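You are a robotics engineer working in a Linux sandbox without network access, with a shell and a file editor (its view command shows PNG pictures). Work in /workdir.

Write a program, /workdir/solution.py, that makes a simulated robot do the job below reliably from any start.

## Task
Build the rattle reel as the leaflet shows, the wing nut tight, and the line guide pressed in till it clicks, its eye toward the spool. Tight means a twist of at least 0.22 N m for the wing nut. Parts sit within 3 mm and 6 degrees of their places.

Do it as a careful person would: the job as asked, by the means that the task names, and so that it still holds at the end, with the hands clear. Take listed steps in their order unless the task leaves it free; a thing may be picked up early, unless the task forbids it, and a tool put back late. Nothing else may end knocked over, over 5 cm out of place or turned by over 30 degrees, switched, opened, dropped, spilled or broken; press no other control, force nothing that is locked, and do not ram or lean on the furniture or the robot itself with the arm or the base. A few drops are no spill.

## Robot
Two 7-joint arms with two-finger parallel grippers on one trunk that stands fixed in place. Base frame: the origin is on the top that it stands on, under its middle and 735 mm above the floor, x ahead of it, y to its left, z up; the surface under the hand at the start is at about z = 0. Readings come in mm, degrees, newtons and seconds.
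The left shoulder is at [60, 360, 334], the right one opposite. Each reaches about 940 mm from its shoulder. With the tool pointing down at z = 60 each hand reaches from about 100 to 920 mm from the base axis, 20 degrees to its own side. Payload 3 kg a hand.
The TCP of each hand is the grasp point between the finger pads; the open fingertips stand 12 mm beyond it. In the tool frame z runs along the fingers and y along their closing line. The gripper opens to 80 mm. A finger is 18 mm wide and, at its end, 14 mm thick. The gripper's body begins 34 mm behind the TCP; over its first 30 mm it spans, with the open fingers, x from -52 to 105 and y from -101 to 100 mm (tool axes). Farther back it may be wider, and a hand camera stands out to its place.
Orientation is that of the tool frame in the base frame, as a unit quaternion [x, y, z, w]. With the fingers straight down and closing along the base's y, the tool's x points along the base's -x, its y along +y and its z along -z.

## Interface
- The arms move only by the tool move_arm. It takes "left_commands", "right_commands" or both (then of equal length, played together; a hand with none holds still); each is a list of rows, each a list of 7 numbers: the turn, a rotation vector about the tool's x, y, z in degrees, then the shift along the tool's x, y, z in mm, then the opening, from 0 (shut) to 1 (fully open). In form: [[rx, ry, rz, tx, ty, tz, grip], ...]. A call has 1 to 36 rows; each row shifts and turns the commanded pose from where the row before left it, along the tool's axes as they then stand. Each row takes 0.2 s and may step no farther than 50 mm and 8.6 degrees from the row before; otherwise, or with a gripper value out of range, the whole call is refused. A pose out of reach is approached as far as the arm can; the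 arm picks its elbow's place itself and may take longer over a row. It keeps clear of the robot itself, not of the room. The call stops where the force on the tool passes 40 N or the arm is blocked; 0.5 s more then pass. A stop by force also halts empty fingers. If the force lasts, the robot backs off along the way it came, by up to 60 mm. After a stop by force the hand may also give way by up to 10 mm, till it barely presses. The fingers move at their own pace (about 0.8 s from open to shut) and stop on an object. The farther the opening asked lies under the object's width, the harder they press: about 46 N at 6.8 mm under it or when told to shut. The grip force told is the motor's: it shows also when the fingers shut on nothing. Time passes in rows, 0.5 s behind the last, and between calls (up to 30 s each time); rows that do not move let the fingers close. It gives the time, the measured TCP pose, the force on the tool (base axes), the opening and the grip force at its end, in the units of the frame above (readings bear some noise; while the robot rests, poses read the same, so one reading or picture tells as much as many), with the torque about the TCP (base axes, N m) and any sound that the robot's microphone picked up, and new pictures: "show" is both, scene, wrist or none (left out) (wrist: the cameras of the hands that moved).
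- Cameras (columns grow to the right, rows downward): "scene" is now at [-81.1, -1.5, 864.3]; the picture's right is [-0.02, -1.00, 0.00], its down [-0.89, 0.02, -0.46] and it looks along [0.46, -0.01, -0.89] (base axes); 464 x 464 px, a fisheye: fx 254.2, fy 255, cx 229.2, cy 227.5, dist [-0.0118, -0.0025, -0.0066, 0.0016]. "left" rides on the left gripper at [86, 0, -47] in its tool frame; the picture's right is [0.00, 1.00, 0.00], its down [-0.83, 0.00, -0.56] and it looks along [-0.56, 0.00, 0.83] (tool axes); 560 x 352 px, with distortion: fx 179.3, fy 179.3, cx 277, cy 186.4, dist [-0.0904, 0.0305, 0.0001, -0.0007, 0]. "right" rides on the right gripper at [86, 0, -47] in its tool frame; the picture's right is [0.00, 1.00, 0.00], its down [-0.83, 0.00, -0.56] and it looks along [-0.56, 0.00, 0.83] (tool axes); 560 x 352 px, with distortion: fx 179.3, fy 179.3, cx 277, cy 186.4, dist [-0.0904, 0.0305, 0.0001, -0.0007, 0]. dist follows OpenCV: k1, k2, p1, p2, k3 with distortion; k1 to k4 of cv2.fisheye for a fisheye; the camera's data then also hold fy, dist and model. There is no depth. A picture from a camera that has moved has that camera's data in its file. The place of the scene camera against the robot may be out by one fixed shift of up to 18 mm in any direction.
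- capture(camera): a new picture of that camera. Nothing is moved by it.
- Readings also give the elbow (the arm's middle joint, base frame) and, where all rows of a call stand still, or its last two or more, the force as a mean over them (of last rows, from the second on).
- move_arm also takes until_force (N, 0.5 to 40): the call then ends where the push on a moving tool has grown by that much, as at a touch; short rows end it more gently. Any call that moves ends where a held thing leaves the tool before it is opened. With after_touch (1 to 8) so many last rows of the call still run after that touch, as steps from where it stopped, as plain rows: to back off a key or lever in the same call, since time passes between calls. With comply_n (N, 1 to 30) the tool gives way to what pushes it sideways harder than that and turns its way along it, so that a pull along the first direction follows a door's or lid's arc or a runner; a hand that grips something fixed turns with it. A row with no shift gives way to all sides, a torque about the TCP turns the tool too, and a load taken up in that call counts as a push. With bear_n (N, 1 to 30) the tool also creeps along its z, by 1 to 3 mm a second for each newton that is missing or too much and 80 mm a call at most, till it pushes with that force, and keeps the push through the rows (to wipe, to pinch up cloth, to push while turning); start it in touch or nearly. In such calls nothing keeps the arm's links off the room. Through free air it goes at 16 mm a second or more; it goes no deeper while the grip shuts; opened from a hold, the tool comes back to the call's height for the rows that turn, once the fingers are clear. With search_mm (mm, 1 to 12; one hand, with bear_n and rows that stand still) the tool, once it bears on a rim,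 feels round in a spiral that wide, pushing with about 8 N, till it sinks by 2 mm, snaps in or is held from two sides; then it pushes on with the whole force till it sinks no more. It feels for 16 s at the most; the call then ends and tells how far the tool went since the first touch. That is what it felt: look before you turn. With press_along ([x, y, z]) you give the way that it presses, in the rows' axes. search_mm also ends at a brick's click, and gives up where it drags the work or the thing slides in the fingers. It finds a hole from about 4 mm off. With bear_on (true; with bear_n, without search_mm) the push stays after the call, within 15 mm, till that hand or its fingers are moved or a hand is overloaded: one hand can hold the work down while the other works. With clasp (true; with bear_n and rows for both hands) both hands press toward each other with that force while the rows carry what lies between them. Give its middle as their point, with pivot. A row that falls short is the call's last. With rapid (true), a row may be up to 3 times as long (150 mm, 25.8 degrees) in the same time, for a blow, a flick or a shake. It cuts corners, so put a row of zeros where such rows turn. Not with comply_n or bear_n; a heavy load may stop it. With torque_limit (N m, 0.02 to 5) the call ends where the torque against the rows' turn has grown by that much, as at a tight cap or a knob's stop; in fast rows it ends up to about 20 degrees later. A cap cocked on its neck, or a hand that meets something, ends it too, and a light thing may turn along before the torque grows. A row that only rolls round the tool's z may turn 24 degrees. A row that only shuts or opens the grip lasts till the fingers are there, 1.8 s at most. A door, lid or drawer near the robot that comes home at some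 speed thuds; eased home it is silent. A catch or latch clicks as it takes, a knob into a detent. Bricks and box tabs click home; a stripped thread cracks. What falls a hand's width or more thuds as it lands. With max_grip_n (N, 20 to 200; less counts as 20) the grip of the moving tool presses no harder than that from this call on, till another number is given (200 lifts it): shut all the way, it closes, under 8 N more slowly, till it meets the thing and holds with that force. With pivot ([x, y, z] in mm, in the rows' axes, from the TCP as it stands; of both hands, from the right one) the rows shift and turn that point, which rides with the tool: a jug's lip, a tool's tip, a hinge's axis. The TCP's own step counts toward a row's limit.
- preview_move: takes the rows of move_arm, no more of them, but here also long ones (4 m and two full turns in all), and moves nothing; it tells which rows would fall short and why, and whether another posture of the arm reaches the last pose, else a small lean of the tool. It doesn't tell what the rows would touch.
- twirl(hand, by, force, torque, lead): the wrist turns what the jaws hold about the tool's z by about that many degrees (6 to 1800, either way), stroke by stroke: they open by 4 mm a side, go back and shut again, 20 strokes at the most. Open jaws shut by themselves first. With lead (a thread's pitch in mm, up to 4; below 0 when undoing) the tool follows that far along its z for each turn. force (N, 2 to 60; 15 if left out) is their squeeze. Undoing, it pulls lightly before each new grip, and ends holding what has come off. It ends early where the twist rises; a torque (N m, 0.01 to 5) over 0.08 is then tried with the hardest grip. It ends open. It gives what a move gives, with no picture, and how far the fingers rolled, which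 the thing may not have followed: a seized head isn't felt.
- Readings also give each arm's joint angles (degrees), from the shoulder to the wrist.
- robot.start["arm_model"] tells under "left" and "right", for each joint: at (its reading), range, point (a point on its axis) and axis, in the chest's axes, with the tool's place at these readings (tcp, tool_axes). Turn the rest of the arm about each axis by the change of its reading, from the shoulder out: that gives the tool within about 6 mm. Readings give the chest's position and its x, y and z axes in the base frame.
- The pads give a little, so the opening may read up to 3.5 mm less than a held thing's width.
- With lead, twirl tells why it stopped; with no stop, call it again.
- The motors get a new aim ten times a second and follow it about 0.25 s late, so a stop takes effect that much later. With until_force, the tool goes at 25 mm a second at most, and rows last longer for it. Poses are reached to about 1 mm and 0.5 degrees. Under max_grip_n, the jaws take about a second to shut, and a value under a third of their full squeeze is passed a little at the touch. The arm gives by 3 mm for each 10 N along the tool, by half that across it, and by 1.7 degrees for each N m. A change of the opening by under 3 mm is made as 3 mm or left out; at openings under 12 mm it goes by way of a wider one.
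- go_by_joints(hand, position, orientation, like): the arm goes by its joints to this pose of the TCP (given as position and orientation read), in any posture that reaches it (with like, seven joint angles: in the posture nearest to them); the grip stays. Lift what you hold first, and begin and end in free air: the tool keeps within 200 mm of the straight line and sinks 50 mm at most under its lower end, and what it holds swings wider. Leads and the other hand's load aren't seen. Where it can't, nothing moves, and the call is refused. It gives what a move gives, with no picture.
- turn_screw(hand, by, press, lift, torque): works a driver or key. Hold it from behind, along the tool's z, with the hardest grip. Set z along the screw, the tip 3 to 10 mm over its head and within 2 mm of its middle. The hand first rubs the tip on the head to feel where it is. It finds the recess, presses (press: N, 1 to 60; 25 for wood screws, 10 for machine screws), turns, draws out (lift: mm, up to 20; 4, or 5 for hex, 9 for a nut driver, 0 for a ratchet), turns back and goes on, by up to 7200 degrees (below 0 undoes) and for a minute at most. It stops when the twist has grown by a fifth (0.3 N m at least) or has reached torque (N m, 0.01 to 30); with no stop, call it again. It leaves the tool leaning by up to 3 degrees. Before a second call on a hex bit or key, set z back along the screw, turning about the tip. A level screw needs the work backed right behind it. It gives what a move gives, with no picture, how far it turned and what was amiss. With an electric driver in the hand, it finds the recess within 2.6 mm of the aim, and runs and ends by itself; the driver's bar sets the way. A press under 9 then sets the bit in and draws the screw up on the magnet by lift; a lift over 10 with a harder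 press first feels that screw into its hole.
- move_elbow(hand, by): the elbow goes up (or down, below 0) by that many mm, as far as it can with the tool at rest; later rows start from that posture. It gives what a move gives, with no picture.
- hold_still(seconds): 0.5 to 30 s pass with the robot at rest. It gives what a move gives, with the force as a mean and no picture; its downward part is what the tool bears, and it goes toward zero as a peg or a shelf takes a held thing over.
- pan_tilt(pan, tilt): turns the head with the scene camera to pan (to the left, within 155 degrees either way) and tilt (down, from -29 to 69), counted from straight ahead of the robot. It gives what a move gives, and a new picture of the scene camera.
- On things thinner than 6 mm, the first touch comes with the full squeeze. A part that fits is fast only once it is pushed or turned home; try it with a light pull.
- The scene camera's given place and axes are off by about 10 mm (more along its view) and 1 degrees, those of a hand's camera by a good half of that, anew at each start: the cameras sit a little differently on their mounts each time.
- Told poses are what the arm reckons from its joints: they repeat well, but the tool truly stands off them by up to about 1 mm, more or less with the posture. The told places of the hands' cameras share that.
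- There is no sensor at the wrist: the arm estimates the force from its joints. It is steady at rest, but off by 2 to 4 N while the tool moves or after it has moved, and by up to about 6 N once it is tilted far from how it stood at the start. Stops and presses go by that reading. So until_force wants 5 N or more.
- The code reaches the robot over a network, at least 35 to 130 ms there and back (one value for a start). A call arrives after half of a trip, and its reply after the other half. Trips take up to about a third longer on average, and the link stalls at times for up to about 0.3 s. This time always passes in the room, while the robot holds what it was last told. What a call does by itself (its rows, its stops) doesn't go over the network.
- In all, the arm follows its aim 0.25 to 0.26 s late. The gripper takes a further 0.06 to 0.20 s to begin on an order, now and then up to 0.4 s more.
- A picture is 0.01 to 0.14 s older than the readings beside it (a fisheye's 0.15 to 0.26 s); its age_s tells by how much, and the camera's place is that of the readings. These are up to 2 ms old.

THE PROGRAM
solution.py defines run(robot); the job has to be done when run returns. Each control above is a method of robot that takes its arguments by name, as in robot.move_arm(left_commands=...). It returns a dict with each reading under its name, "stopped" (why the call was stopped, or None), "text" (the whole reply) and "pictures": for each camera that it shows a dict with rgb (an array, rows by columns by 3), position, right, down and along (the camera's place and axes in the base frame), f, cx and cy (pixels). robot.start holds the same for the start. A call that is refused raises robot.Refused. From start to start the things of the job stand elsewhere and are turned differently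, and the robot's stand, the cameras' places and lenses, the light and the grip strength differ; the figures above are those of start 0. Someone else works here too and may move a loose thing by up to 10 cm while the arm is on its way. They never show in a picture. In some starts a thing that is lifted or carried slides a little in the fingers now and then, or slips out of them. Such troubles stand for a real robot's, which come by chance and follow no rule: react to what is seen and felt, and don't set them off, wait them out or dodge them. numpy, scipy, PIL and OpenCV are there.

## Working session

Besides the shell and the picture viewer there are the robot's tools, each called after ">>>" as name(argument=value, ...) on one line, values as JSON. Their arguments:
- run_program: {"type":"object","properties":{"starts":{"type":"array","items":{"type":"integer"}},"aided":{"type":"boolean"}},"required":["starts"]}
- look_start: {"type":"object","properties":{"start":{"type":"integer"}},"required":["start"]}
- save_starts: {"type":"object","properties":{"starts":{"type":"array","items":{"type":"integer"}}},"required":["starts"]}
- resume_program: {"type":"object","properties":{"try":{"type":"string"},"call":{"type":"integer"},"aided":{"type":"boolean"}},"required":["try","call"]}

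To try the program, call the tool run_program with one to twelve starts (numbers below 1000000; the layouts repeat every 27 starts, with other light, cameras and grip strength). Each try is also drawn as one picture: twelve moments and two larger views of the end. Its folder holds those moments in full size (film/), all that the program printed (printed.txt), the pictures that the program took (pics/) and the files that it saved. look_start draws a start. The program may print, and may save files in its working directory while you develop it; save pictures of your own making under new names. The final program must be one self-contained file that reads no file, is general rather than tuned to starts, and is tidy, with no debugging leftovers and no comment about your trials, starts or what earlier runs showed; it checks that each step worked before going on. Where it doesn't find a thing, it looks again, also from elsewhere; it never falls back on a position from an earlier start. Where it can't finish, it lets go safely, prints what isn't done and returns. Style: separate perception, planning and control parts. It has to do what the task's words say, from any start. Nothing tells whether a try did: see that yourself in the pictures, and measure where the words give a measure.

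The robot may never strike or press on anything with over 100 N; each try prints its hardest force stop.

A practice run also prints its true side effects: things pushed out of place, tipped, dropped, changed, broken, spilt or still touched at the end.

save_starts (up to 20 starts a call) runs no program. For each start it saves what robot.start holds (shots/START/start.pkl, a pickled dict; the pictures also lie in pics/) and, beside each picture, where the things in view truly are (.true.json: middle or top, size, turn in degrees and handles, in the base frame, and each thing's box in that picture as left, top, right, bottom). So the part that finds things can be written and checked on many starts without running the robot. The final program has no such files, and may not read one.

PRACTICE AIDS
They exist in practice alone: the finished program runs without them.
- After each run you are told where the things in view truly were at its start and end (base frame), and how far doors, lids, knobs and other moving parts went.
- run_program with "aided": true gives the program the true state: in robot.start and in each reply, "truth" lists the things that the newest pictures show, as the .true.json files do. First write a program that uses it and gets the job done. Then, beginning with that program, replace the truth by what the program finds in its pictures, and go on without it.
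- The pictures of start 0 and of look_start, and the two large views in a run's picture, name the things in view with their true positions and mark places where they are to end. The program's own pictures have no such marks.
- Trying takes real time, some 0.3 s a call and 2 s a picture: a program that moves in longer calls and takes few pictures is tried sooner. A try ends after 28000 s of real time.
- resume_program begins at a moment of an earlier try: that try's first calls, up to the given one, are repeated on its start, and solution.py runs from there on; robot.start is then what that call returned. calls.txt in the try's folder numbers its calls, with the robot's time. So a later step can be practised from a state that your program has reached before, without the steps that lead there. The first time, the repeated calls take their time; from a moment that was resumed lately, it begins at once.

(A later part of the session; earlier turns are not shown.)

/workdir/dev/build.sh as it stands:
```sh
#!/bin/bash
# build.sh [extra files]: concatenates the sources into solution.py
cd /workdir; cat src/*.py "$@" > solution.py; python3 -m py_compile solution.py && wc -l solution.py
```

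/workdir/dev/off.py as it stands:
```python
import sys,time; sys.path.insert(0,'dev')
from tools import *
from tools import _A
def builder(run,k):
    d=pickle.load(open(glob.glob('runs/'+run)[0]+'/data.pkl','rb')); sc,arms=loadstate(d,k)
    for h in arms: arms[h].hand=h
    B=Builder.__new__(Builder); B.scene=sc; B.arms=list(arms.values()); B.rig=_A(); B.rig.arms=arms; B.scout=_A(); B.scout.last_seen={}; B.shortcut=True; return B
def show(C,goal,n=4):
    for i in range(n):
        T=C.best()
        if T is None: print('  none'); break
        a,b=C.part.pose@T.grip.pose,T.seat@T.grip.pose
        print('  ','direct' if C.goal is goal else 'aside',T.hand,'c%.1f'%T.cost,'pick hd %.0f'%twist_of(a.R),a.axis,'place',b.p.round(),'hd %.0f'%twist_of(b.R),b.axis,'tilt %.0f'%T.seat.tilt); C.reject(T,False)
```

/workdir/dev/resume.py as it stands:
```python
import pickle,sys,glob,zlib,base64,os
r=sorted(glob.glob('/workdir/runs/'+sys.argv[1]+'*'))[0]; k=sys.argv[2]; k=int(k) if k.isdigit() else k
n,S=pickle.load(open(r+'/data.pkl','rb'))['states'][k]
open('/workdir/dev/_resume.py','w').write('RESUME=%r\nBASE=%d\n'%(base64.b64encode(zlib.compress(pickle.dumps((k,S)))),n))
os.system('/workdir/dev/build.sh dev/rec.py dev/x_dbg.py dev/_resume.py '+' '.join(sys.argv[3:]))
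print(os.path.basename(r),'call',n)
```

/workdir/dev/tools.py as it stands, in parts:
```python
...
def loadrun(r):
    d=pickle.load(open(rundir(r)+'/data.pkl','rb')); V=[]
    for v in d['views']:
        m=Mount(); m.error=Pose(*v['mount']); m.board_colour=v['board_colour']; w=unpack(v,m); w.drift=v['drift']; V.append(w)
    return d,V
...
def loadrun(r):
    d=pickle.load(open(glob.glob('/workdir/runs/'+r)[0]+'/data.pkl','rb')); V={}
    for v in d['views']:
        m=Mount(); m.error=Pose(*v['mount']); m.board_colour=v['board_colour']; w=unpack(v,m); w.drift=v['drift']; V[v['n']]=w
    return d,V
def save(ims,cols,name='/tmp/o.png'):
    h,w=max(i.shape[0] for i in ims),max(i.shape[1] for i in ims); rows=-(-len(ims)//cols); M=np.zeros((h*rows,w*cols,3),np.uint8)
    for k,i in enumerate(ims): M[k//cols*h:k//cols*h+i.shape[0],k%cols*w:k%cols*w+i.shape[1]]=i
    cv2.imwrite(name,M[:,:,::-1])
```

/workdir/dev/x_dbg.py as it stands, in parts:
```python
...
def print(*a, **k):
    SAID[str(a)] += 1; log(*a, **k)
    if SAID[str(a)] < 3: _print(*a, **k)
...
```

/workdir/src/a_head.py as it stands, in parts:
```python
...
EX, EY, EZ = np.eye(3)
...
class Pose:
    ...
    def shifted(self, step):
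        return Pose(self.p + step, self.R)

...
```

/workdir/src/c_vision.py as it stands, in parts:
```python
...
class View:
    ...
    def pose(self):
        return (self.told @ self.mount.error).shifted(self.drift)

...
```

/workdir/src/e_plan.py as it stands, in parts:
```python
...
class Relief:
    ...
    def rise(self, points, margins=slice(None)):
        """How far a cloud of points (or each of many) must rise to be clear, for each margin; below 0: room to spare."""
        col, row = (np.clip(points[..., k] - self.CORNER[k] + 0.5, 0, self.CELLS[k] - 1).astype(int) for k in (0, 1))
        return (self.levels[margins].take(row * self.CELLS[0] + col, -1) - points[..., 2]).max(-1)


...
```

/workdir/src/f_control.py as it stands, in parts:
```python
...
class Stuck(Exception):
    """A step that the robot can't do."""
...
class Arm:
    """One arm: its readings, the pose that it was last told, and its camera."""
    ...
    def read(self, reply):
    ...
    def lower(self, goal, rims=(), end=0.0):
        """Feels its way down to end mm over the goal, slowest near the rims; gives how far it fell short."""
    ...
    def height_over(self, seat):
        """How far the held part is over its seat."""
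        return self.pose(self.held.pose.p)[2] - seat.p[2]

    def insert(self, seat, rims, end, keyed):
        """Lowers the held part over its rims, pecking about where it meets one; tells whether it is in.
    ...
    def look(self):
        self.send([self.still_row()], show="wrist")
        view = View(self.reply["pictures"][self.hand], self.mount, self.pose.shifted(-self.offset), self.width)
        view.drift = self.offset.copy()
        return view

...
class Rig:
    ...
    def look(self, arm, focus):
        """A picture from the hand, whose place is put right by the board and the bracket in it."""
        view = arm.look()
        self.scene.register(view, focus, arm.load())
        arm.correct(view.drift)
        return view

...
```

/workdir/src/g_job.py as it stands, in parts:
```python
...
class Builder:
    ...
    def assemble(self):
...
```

View /tmp/o.png

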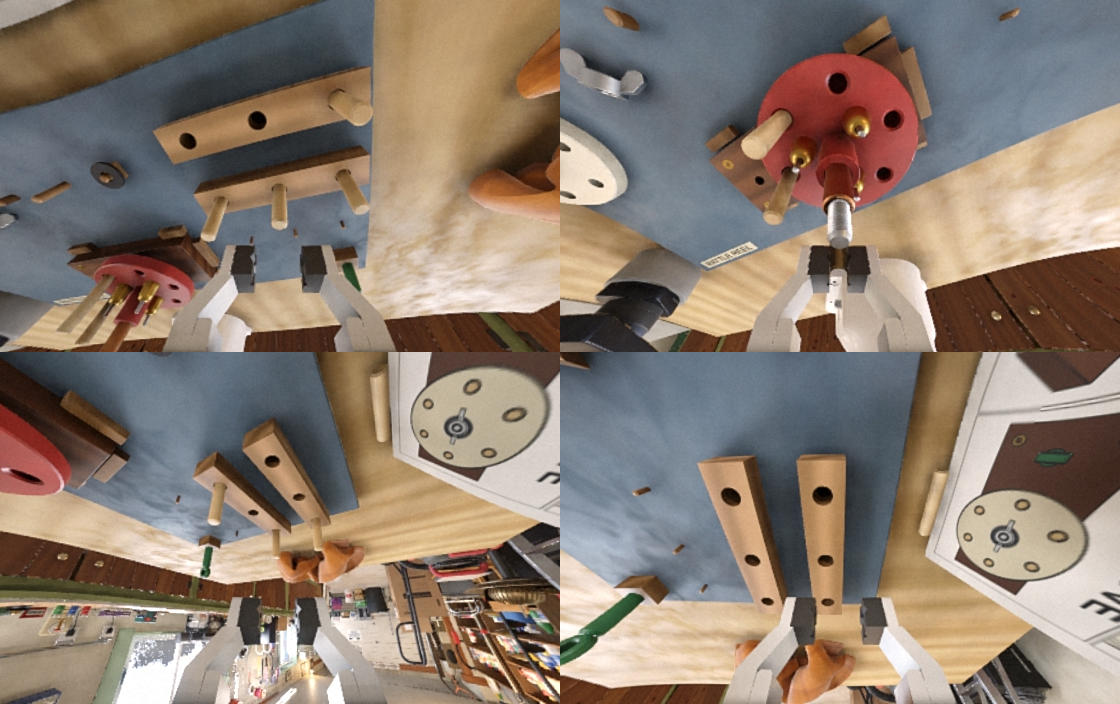

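```bash
cd /workdir; cat > dev/t.py <<'E'
from off import *
d,V=loadrun('037_start23'); ims=[]
for n,v in V.items():
    if 285<n<356:
        print(n,v.meta['hand'],v.tool.p.round(1),v.drift,v.opening,[(t['name'][:9],t['centre'],t['yaw'],t['tilt']) for t in v.meta['truth'] if 'half' in t['name'] or 'bush' in t['name'] or 'brack' in t['name']])
        ims.append(v.rgb)
B=builder('037_start23',12); print(B.scene.axle,[(b.name,b.pose.p,round(b.pose.yaw,1)) for b in B.scene.built[:3]])
save(ims[1:],2)
E
python3 -c "import sys;sys.path.insert(0,'dev');exec(open('dev/t.py').read())"; sed -n 338,348p runs/037_start23/calls.txt; grep -n "ODD" runs/037_start23/log.txt | head -5 | cut -c1-200;  grep "^ held\|^ take" runs/037_start23/log.txt | sed -n '5,60p' | grep held | cut -c1-120
```

```text
290 left [ 272.6 -188.5  151.5] [ 1.38 -0.58 -1.12] 17.8 [('spool bus', [303.0, -215.0, 78.0], -41.0, 0), ('red spool', [303.0, -216.0, 65.0], -41.0, 0), ('cream spo', [238.0, 26.0, 24.0], -45.0, 0), ('reel brac', [287.0, -199.0, 70.0], -45.0, 0)]
293 left [ 328.  -230.2  152.9] [ 0.83  0.45 -0.91] 17.8 [('spool bus', [303.0, -215.0, 78.0], -41.0, 0), ('red spool', [303.0, -216.0, 65.0], -41.0, 0), ('cream spo', [238.0, 26.0, 24.0], -45.0, 0), ('reel brac', [287.0, -199.0, 70.0], -45.0, 0)]
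296 left [ 318.  -189.7  152.1] [ 0.17 -0.49 -1.21] 17.8 [('spool bus', [303.0, -215.0, 78.0], -41.0, 0), ('red spool', [303.0, -216.0, 65.0], -41.0, 0), ('cream spo', [238.0, 26.0, 24.0], -45.0, 0), ('reel brac', [287.0, -199.0, 70.0], -45.0, 0)]
300 left [237.2  25.4  82.7] [-0.34  0.57 -0.75] 39.9 [('spool bus', [303.0, -215.0, 78.0], -41.0, 0), ('red spool', [303.0, -216.0, 65.0], -41.0, 0), ('cream spo', [238.0, 26.0, 24.0], -45.0, 0)]
307 left [ 304.7 -217.   166.3] [ 0.29  0.67 -0.77] 25.1 [('spool bus', [303.0, -215.0, 78.0], -41.0, 0), ('red spool', [303.0, -216.0, 65.0], -41.0, 0), ('cream spo', [304.0, -217.0, 150.0], -39.0, 0), ('reel brac', [287.0, -199.0, 70.0], -45.0, 0)]
352 left [199.7  -7.5 130.9] [ 0.8  -0.11 -0.37] 33.8 [('spool bus', [146.0, -54.0, 65.0], 167.0, 75), ('red spool', [147.0, -53.0, 67.0], 168.0, 75), ('cream spo', [183.0, -24.0, 75.0], 153.0, 75), ('reel brac', [154.0, -76.0, 63.0], 129.0, 75)]
355 left [199.7  -4.9 130.7] [ 0.92 -0.41 -0.21] 33.8 [('spool bus', [146.0, -54.0, 65.0], 167.0, 75), ('red spool', [147.0, -53.0, 67.0], 168.0, 75), ('cream spo', [183.0, -24.0, 75.0], 153.0, 75), ('reel brac', [154.0, -76.0, 63.0], 129.0, 75)]
[ 303.64 -215.24   12.75] [('spacer', array([ 303.64, -215.24,   31.75]), 75.1), ('bushing', array([ 303.64, -215.24,   43.75]), -59.9), ('red half', array([ 301.93, -216.11,   42.55]), -163.5)]
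338 538.7 s move_arm
339 539.7 s move_arm
340 541.5 s move_arm
341 542.4 s move_arm
342 544.1 s move_arm
343 546.3 s move_arm
344 546.8 s preview_move
345 548.5 s move_arm
346 548.6 s preview_move
347 553.0 s move_arm
348 554.0 s move_arm
 held 0.63 end 9.5 d [-0.3 -0.2 -0.8] [-0.4 -0.2 -0.8] off [ 0.9 -0.5 -0.3] 
 held 0.62 end 3.0 d [ 0.1 -0.1 -0.2] [-0.   2.2  0. ] off [ 0.7 -0.2 -1.3] yaw -165.5
 held 0.63 end 3.0 d [ 0.   0.  -0.2] [0.  0.9 0. ] off [ 0.5 -0.1 -1.3] yaw -165.7
 held 0.53 end 3.0 d [0. 0. 0.] [ 0.  -0.1  0. ] off [ 0.7 -0.8 -0.5] yaw -165.7
 held 0.72 end 3.0 d [ 0.  -0.1 -0.8] [ 0.2  0.4 -0. ] off [ 1.   0.5 -1.6] yaw -165.6
 held 0.81 end 3.0 d [ 0.1 -0.2 -0.6] [ 0.6  1.6 -0. ] off [ 0.4  0.3 -1.3] yaw -164.9
 held 0.76 end 3.0 d [-0.1  0.2 -0.6] [-0.3 -0.5  0. ] off [-0.1 -0.3 -1.1] yaw -163.3
 held 0.73 end 3.0 d [ 0.  -0.  -0.1] [ 0.1 -0.6 -0. ] off [-0.3 -0.5 -0.8] yaw -164.0
 held 0.66 end 3.0 d [-0.1 -0.3  0.1] [ 0.1 -1.1 -0. ] off [ 0.5 -0.3 -1.2] yaw -163.7
 held 0.91 end 3.0 d [-0.1 -0.1 -1.2] [-0.1  2.7  0. ] off [ 1.  -0.6 -1.3] yaw -163.5
 held 0.67 end 0.0 d [-0.  -0.2 -0.2] [-0.2  0.4 -1.9] off [ 0.3  0.7 -0.8] yaw -160.7
 held 0.70 end 3.0 d [ 0.1 -0.  -0.3] [ 0.1 -0.1 -0. ] off [ 0.5 -1.6 -0.4] yaw -160.3
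```

View /tmp/o.png

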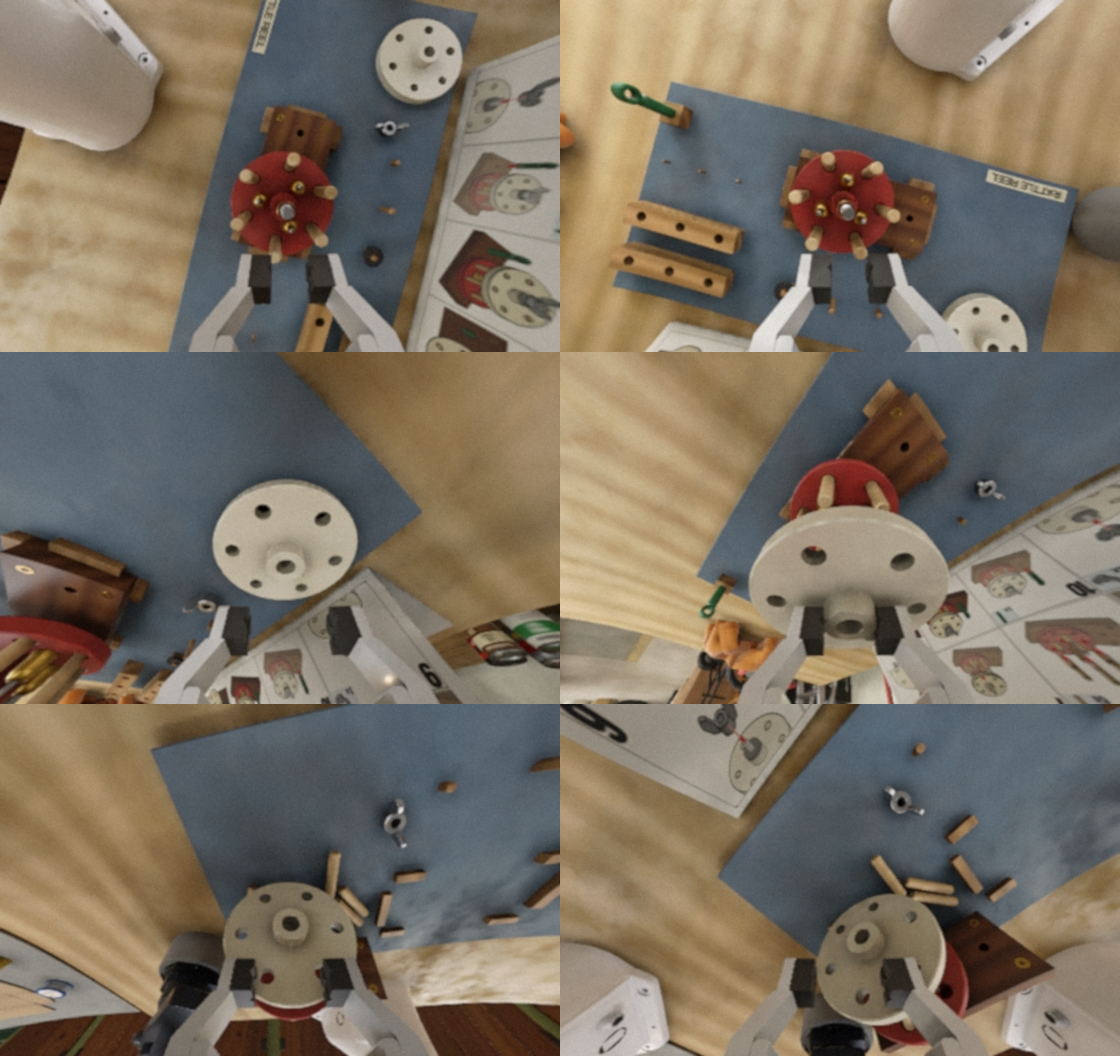

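```bash
cd /workdir; cat > dev/x_e.py <<'E'
def tr(arm, tag):
    arm.look(); print(tag, arm.robot.n, arm.pose.p, arm.force, arm.torque * 10, [(t['name'][:4] + t['name'][5:8], t['centre'], t['yaw'], t['tilt']) for t in arm.robot.truth if any(k in t['name'] for k in ('half', 'brack'))], 'yaw %.1f' % (arm.pose @ arm.held.pose).yaw)
_lo = Arm.lower
def _l(arm, *a, **k):
    r = _lo(arm, *a, **k)
    if arm.held and arm.height_over(SEAT[0]) < 18: tr(arm, 'low')
    return r
Arm.lower = _l
SEAT = []
_in = Arm.insert
def _i(arm, seat, *a, **k):
    SEAT[:] = [seat]; print('seat', seat.p, seat.yaw); r = _in(arm, seat, *a, **k)
    if not r:
        for i in range(4): arm.rise(8); tr(arm, 'up')
        arm.lower(arm.aim.shifted(-32 * EZ))
    raise Stuck('done %s' % r)
Arm.insert = _i
def experiment(B): B.assemble()
E
python3 dev/resume.py 037_start23 12 dev/x_e.py
```

```text
2300 solution.py
037_start23 call 290
```

```bash
cd /workdir; ls; wc -l src/*.py; cat dev/x_e.py; cat dev/build.sh; cat dev/resume.py
```

```text
__pycache__
dev
pics
runs
shots
solution.py
src
start0
   270 src/a_head.py
   166 src/b_kit.py
   245 src/c_vision.py
   314 src/d_detect.py
   450 src/e_plan.py
   296 src/f_control.py
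   422 src/g_job.py
  2163 total
def tr(arm, tag):
    arm.look(); print(tag, arm.robot.n, arm.pose.p, arm.force, arm.torque * 10, [(t['name'][:4] + t['name'][5:8], t['centre'], t['yaw'], t['tilt']) for t in arm.robot.truth if any(k in t['name'] for k in ('half', 'brack'))], 'yaw %.1f' % (arm.pose @ arm.held.pose).yaw)
_lo = Arm.lower
def _l(arm, *a, **k):
    r = _lo(arm, *a, **k)
    if arm.held and arm.height_over(SEAT[0]) < 18: tr(arm, 'low')
    return r
Arm.lower = _l
SEAT = []
_in = Arm.insert
def _i(arm, seat, *a, **k):
    SEAT[:] = [seat]; print('seat', seat.p, seat.yaw); r = _in(arm, seat, *a, **k)
    if not r:
        for i in range(4): arm.rise(8); tr(arm, 'up')
        arm.lower(arm.aim.shifted(-32 * EZ))
    raise Stuck('done %s' % r)
Arm.insert = _i
def experiment(B): B.assemble()
#!/bin/bash
# build.sh [extra files]: concatenates the sources into solution.py
cd /workdir; cat src/*.py "$@" > solution.py; python3 -m py_compile solution.py && wc -l solution.py
import pickle,sys,glob,zlib,base64,os
r=sorted(glob.glob('/workdir/runs/'+sys.argv[1]+'*'))[0]; k=sys.argv[2]; k=int(k) if k.isdigit() else k
n,S=pickle.load(open(r+'/data.pkl','rb'))['states'][k]
open('/workdir/dev/_resume.py','w').write('RESUME=%r\nBASE=%d\n'%(base64.b64encode(zlib.compress(pickle.dumps((k,S)))),n))
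os.system('/workdir/dev/build.sh dev/rec.py dev/x_dbg.py dev/_resume.py '+' '.join(sys.argv[3:]))
print(os.path.basename(r),'call',n)
```

```bash
cd /workdir; cat src/a_head.py src/b_kit.py
```

```text
"""Builds the rattle reel with two arms.

The file has five parts: the kit's shapes, perception, planning, control and the job itself.
Lengths are in mm, forces in N, angles in degrees; poses are in the robot's base frame.
"""
import functools
import itertools
from collections import Counter
from typing import NamedTuple

import cv2
import numpy as np
from scipy.ndimage import maximum_filter1d
from scipy.spatial.transform import Rotation

# ======================================================================================
# Geometry
# ======================================================================================

EX, EY, EZ = np.eye(3)
HANDS = ("left", "right")


def unit(v):
    v = np.asarray(v, float)
    return v / np.maximum(np.linalg.norm(v, axis=-1, keepdims=True), 1e-12)


def turn(axis, degrees):
    return Rotation.from_rotvec(unit(axis) * np.radians(degrees)).as_matrix()


def turn_between(a, b):
    """The least rotation that takes direction a to direction b."""
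    axis = np.cross(a, b)
    if np.linalg.norm(axis) < 1e-9:
        axis = np.cross(a, EX if abs(a[0]) < 0.9 else EY)
    return turn(axis, angle_between(a, b))


def angle_between(a, b):
    return float(np.degrees(np.arccos(np.clip(unit(a) @ unit(b), -1, 1))))


def heading_of(v):
    return float(np.degrees(np.arctan2(v[1], v[0])))


def toward(heading):
    return np.array([np.cos(np.radians(heading)), np.sin(np.radians(heading)), 0.0])


def wrap(angle, period=360.0):
    return (angle + period / 2) % period - period / 2


class Pose:
    """A rigid placement. pose(points) maps points out of it, a @ b chains two."""

    def __init__(self, p=(0, 0, 0), R=None):
        self.p = np.array(p, float)
        self.R = np.eye(3) if R is None else np.array(R, float)

    def __call__(self, points):
        return np.asarray(points, float) @ self.R.T + self.p

    def __matmul__(self, other):
        return Pose(self(other.p), self.R @ other.R)

    def local(self, points):
        return (np.asarray(points, float) - self.p) @ self.R

    def inverse(self):
        return Pose(-self.p @ self.R, self.R.T)

    def shifted(self, step):
        return Pose(self.p + step, self.R)

    def turned(self, R, about=None):
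        about = self.p if about is None else about
        return Pose(about + R @ (self.p - about), R @ self.R)

    @property
    def axis(self):
        return self.R[:, 2]

    @property
    def yaw(self):
        return heading_of(self.R[:, 0])

    @property
    def tilt(self):
        return angle_between(self.axis, EZ)


def upright(p, yaw=0.0):
    return Pose(p, turn(EZ, yaw))


def tool_down(heading, lean=0.0):
    """Tool axes with the camera looking along the heading; a lean swings the fingers that way."""
    return turn(EZ, heading) @ np.diag([-1.0, 1.0, -1.0]) @ turn(EY, -lean)


class Shape:
    """Edges that a thing shows and the solids that it fills, in its own frame."""

    def __init__(self):
        self.rings, self.walls, self.lines = [], [], []
        self.cylinders, self.boxes = [], []

    def ring(self, r, z, at=(0, 0), dark=False, frame=None):
        self.rings.append(((frame or Pose()) @ Pose([*at, z]), r, dark))
        return self

    def wall(self, r0, z0, r1, z1, at=(0, 0)):
        self.walls.append((np.array([*at, 0.0]), r0, z0, r1, z1))
        return self

    def line(self, *corners):
        corners = np.array(corners, float)
        self.lines += zip(corners[:-1], corners[1:])
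        return self

    def solid_cylinder(self, r, z0, z1, at=(0, 0), frame=None):
        self.cylinders.append(((frame or Pose()) @ Pose([*at, (z0 + z1) / 2]), r, (z1 - z0) / 2))
        return self

    def solid_box(self, low, high, frame=None):
        low, high = np.minimum(low, high), np.maximum(low, high)
        self.boxes.append(((frame or Pose()) @ Pose((low + high) / 2), (high - low) / 2))
        return self

    def cylinder(self, r, z0, z1, at=(0, 0), foot=True):
        if foot:
            self.ring(r, z0, at)
        return self.ring(r, z1, at).wall(r, z0, r, z1, at).solid_cylinder(r, z0, z1, at)

    def block(self, low, high):
        (x0, y0, _), (x1, y1, z) = low, high
        return self.line((x0, y0, z), (x1, y0, z), (x1, y1, z), (x0, y1, z), (x0, y0, z)).solid_box(low, high)

    def edges(self, eye):
        """Points on the edges seen from the eye, their tangents, and 1 where the inside is dark."""
        points, tangents, dark = [], [], []
        for frame, r, is_dark in self.rings:
            a = np.linspace(0, 2 * np.pi, int(np.clip(5 * r, 16, 120)), endpoint=False)
            points.append(frame(r * np.c_[np.cos(a), np.sin(a), 0 * a]))
            tangents.append(np.c_[-np.sin(a), np.cos(a), 0 * a] @ frame.R.T)
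            dark.append(np.full(len(a), float(is_dark)))
        segments = list(self.lines)
        for centre, r0, z0, r1, z1 in self.walls:
            gap = eye - centre
            r_at_eye = r0 + (r1 - r0) * (gap[2] - z0) / (z1 - z0)
            spread = np.degrees(np.arccos(np.clip(r_at_eye / max(np.hypot(*gap[:2]), 1e-6), -1, 1)))
            for side in (-1, 1):
                out = toward(heading_of(gap) + side * spread)
                segments.append((centre + r0 * out + z0 * EZ, centre + r1 * out + z1 * EZ))
        for k, (a, b) in enumerate(segments):
            length = np.linalg.norm(b - a)
            count = int(np.clip(length / (1.2 if k >= len(self.lines) or length < 30 else 3.0), 3, 70))
            points.append(a + np.outer((np.arange(count) + 1) / (count + 1), b - a))
            tangents.append(np.tile(unit(b - a), (count, 1)))
            dark.append(np.zeros(count))
        return np.vstack(points), np.vstack(tangents), np.concatenate(dark)

    def spheres(self):
        """Middles and radii of spheres round the solids, the boxes first."""
        return (np.array([solid[0].p for solid in self.boxes + self.cylinders]).reshape(-1, 3),
                np.array([np.linalg.norm(half) for _, half in self.boxes] +
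                         [np.hypot(r, half) for _, r, half in self.cylinders]))

    def hides(self, eye, points, grow=0.0):
        """Which of the points lie behind or inside this shape's solids."""
        hidden = np.zeros(len(points), bool)
        middles, radii = self.spheres[0] - eye, self.spheres[1] + 2 * abs(grow)
        near = (middles ** 2).sum(1) - (unit(points - eye) @ middles.T) ** 2 < radii ** 2
        for k in np.flatnonzero(near.any(0)):
            frame, *size = (self.boxes + self.cylinders)[k]
            start = frame.local(eye)
            way = frame.local(points[near[:, k]]) - start + 1e-9
            t0, t1 = (-size[-1] - grow - start) / way, (size[-1] + grow - start) / way
            enter, leave = np.minimum(t0, t1), np.maximum(t0, t1)
            if len(size) == 2:
                a, b = (way[:, :2] ** 2).sum(1), way[:, :2] @ start[:2]
                root = np.sqrt(np.maximum(b * b - a * (start[:2] @ start[:2] - (size[0] + grow) ** 2), 0))
                enter[:, :2], leave[:, :2] = ((-b - root) / a)[:, None], ((-b + root) / a)[:, None]
            hidden[near[:, k]] |= np.maximum(enter.max(1), 0) < np.minimum(leave.min(1), 1)
        return hidden

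    def hulls(self):
        """For each solid, the corner points that span it."""
        signs = np.array(list(itertools.product((-1, 1), repeat=3)))
        rim = np.array([toward(a) + side * EZ for a in range(0, 360, 15) for side in (-1, 1)])
        return ([frame(signs * half) for frame, half in self.boxes] +
                [frame(rim * [r, r, half]) for frame, r, half in self.cylinders])

    def corners(self):
        return np.vstack(self.hulls)

    @property
    def middle(self):
        return (self.corners.min(0) + self.corners.max(0)) / 2

    @property
    def radius(self):
        return np.linalg.norm(self.corners - self.middle, axis=1).max()

    def skin(self, step):
        """Points on the faces of the solids, at most a step apart."""
        def ticks(half):
            return np.linspace(-half, half, int(2 * half / step) + 2)

        points = []
        for frame, half in self.boxes:
            q = np.stack(np.meshgrid(*map(ticks, half)), -1).reshape(-1, 3)
            points.append(frame(q[(np.abs(q) > half - 1e-6).any(1)]))
        for frame, r, half in self.cylinders:
            around = np.array([toward(a) for a in np.linspace(0, 360, int(6.3 * r / step) + 6, endpoint=False)])
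            points += [frame(r * around + z * EZ) for z in ticks(half)]
            points += [frame(x * around + z * EZ) for z in (-half, half) for x in np.arange(step / 2, r, step)]
        return np.vstack(points)

    def distance(self, points):
        """Signed distance of the points from this shape's solids."""
        best = np.full(len(points), np.inf)
        gaps = [np.abs(frame.local(points)) - half for frame, half in self.boxes]
        for frame, r, half in self.cylinders:
            q = frame.local(points)
            gaps.append(np.c_[np.hypot(q[:, 0], q[:, 1]) - r, np.abs(q[:, 2]) - half])
        for gap in gaps:
            best = np.minimum(best, np.linalg.norm(np.maximum(gap, 0), axis=1) + np.minimum(gap.max(1), 0))
        return best


class Body:
    """A shape at a pose."""

    def __init__(self, shape, pose, name=""):
        self.shape, self.pose, self.name = shape, pose, name

    def at(self, pose):
        return Body(self.shape, pose, self.name)

    @property
    def middle(self):
        return self.pose(self.shape.middle)

    @property
    def lowest(self):
        return self.pose(self.shape.corners)[:, 2].min()

    @property
    def highest(self):
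        return self.pose(self.shape.corners)[:, 2].max()

    def hides(self, eye, points, grow=0.0):
        return self.shape.hides(self.pose.local(eye), self.pose.local(points), grow)

    def distance(self, points):
        return self.shape.distance(self.pose.local(points))


def resting(shape, place, R):
    """The pose of a shape that is turned so, with its middle over the place and its lowest point on it."""
    body = Body(shape, Pose(place - R @ shape.middle, R))
    return body.pose.shifted((place[2] - body.lowest) * EZ)


# ======================================================================================
# The kit and the robot: shapes in their own frames (a part's origin is the middle of its foot)
# ======================================================================================

BOARD_TOP = 12.0
BOARD_HALF = (280.0, 140.0)
BRACKET_ON_BOARD = Pose([0, -45, BOARD_TOP])
LEAFLET_BEHIND_BOARD = Pose([10, 168, 0])
BRACKET_TOP = 19.0
AXLE_AT, AXLE_TOP = (22.5, 0.0), 116.0
NUT_SEAT = 103.0
THREAD, PITCH = 7.7, 1.25  # how far the wing nut is screwed down to its seat, and how far by one turn
GUIDE_HOLE_AT = (-57.5, 0.0)
DISC_RADIUS, DISC_TOP = 52.0, 12.0
RUNG_HOLES = [38.1 * toward(60 * k)[:2] for k in range(6)]
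BELL_PINS = [22.0 * toward(30 + 120 * k)[:2] for k in range(3)]
PIN_TOP = 41.0

# Where the board holds the parts that have a holder.
HOLDERS = {
    "bushing": [(0, 80, 12)],
    "washer": [(60, 80, 20)],
    "rung": [(x, y, 16) for x in (150, 200, 250) for y in (35, 90)],
    "guide": [(250, -95, 18)],
}


def board_shape():
    shape = Shape().block((-BOARD_HALF[0], -BOARD_HALF[1], 0), (*BOARD_HALF, BOARD_TOP))
    for y in (35, 90):
        shape.block((130, y - 13, 12), (270, y + 13, 30))
    shape.block((237, -108, 12), (263, -82, 27))
    for end, side in itertools.product((-1, 1), repeat=2):
        shape.block((end * 53.5, -45 + side * 38.5, 12), (end * 83.5, -45 + side * 48.5, 20))
    for end in (-1, 1):
        shape.block((end * 83.5, -70, 12), (end * 93.5, -20, 20))
    for x in (150, 200, 250):
        shape.solid_cylinder(1.6, 12, 22, (x, -35))
    shape.solid_cylinder(3.5, 12, 22, (-60, 80)).solid_cylinder(3.5, 12, 34, (0, 80))
    return shape.solid_cylinder(3.5, 12, 26, (60, 80)).solid_cylinder(8, 12, 20, (60, 80))


def bracket_shape():
    shape = Shape().block((-82.3, -37.4, 0), (82.3, 37.4, BRACKET_TOP))
    return shape.cylinder(4, BRACKET_TOP, AXLE_TOP - 0.7, AXLE_AT).ring(4, BRACKET_TOP, GUIDE_HOLE_AT, dark=True)


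def spool_shape(hub_radius, height, pins=(), rungs=()):
    shape = Shape().cylinder(DISC_RADIUS, 0, DISC_TOP).cylinder(hub_radius, DISC_TOP, height)
    shape.ring(6.5, height, dark=True)
    for at in RUNG_HOLES:
        if any(np.linalg.norm(at - rung) < 5 for rung in rungs):
            shape.cylinder(4.95, DISC_TOP, 54.8, at, foot=False)
        else:
            shape.ring(5.1, DISC_TOP - (0.7 if pins else 0.0), at, dark=True)
    for at in pins:
        shape.wall(1.5, DISC_TOP, 1.5, PIN_TOP - 1, at).solid_cylinder(1.5, DISC_TOP, PIN_TOP, at)
    return shape


def bell_shape():
    shape = Shape().ring(8.5, 0.5).ring(4.0, 17.4).ring(2.3, 17.9, dark=True)
    profile = [(8.5, 0.5), (7.25, 5.0), (6.8, 12.0), (5.7, 15.5), (4.1, 17.3)]
    for (r0, z0), (r1, z1) in zip(profile, profile[1:]):
        shape.wall(r0, z0, r1, z1).solid_cylinder(r1, 0, z1)
    return shape.solid_cylinder(8.5, 0, 0.8).solid_cylinder(7.8, 0, 2.5)


def nut_shape():
    shape = Shape().cylinder(8.9, 0, 10.3).ring(4.0, 10.3, dark=True).ring(4.0, 0, dark=True)
    for side in (-1, 1):
        wing = Pose([side * 13.9, 0, 14.1], turn(EX, 90))
        shape.ring(6.45, -1.9, frame=wing).ring(6.45, 1.9, frame=wing).solid_cylinder(6.45, -1.9, 1.9, frame=wing)
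    return shape


def guide_shape():
    shape = Shape().ring(6.3, 9).wall(6.3, 9, 6.3, 42).solid_cylinder(6.3, 9, 43).solid_cylinder(4, 0, 9)
    eye = Pose([0, 0, 52], turn(EY, 90))
    for x in (-3.15, 3.15):
        shape.ring(9, x, frame=eye).ring(4.5, x, frame=eye)
    return shape.solid_cylinder(9, -3.15, 3.15, frame=eye)


def leaflet_shape():
    """The sheet leans back from its foot, which is the origin."""
    sheet = Pose(R=turn(EX, 63))
    shape = Shape().line(*sheet([(-210, 0, 0), (-210, 297, 0), (210, 297, 0), (210, 0, 0), (-210, 0, 0)]))
    for y in range(0, 297, 27):
        shape.solid_box((-210, y, -6), (210, y + 27, 0), sheet)
    return shape


def stand_shape():
    """The feet of the head's mast and of the arms."""
    shape = Shape().solid_cylinder(48, 0, 140).solid_box((-105, -28, 85), (78, 28, 115))
    for y in (-360, 360):
        shape.solid_cylinder(75, 0, 140, (60, y))
        shape.solid_box((-95, y - 100, 0), (95, y + 100, 25)).solid_box((-95, y - 75, 0), (60, y + 75, 140))
    return shape


BOARD = board_shape()
LEAFLET = leaflet_shape()
STAND = stand_shape()
MASTS = Shape().solid_cylinder(35, 0, 900).solid_cylinder(75, 0, 400, (60, 360)).solid_cylinder(75, 0, 400, (60, -360))
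BRACKET = bracket_shape()
SHAPES = {
    "spacer": Shape().cylinder(12, 0, 12).ring(4.2, 12, dark=True).ring(4.2, 0, dark=True),
    "bushing": Shape().cylinder(6.2, 0.7, 68.3).ring(4.3, 68.3, dark=True),
    "red half": spool_shape(11, 44, BELL_PINS),
    "bell": bell_shape(),
    "rung": Shape().cylinder(4.95, 1.2, 50.8),
    "cream half": spool_shape(13, 24),
    "washer": Shape().cylinder(12.9, 0, 3).ring(4.4, 3),
    "wing nut": nut_shape(),
    "guide": guide_shape(),
}

# How a part can come to rest other than on its foot: by how much it is then tipped over its x axis.
LYING = {"spacer": [90], "bushing": [90], "bell": [97], "rung": [90], "wing nut": [123, -123], "guide": [90]}
# The turn about its axis after which a part looks the same; round parts aren't listed.
PERIODS = {"red half": 120, "cream half": 60, "wing nut": 180, "guide": 180}

# Colours against the board's, as logarithms of red / green, blue / green and green: the usual one,
# and how it changes from shade to light.
COLOURS = {
    "board": ((0.0, 0.0, -0.05), (0.0, 0.0, 0.3)),
    "table": ((0.29, -0.42, 0.3), (-0.03, 0.09, 0.25)),
    "spacer": ((0.16, -0.16, 0.6), (0.0, 0.02, 0.2)),
    "bushing": ((0.52, -0.45, -0.8), (-0.09, 0.15, 0.1)),
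    "red half": ((0.95, -0.2, -0.5), (-0.3, 0.04, 0.4)),
    "bell": ((0.39, -0.92, -0.12), (-0.07, 0.22, 0.3)),
    "rung": ((0.29, -0.41, 0.42), (-0.03, 0.05, 0.2)),
    "cream half": ((0.18, -0.22, 0.55), (-0.01, 0.03, 0.2)),
    "washer": ((0.15, -0.09, -0.77), (0.0, 0.0, 0.12)),
    "wing nut": ((0.16, -0.14, 0.1), (0.0, 0.02, 0.35)),
    "guide": ((-0.4, -0.52, -0.07), (0.1, 0.08, 0.15)),
}

CAMERA_IN_TOOL = Pose([85.7, 0.0, -47.6], turn(EY, -34.2) @ turn(EZ, 90))
FINGERTIP = 12.3
FULL_OPENING = 80.0


@functools.lru_cache(maxsize=64)
def gripper_shape(opening):
    shape = Shape().solid_box((-23, -102, -60), (23, 102, -33))
    for side in (-1, 1):
        y = side * opening / 2
        shape.solid_box((-9, y, -6.5), (9, y + side * 14.5, FINGERTIP))
        shape.solid_box((-10.5, y + side * 8, -14), (10.5, y + side * 21, -6.5))
        shape.solid_box((-10.5, y + side * 12, -34), (10.5, y + side * 26.5, -14))
    return shape


def finger_marks(opening):
    """The borders between the black pads and the white fingers."""
    shape = Shape()
    for side in (-1, 1):
        y = side * (opening / 2 + 9.0)
        out = y + side * 5.3
        shape.line((-7, y, -6.5), (9, y, -6.5), (9, y, 9.3), (9, out, 9.3), (9, out, -6.5))
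    return shape
```

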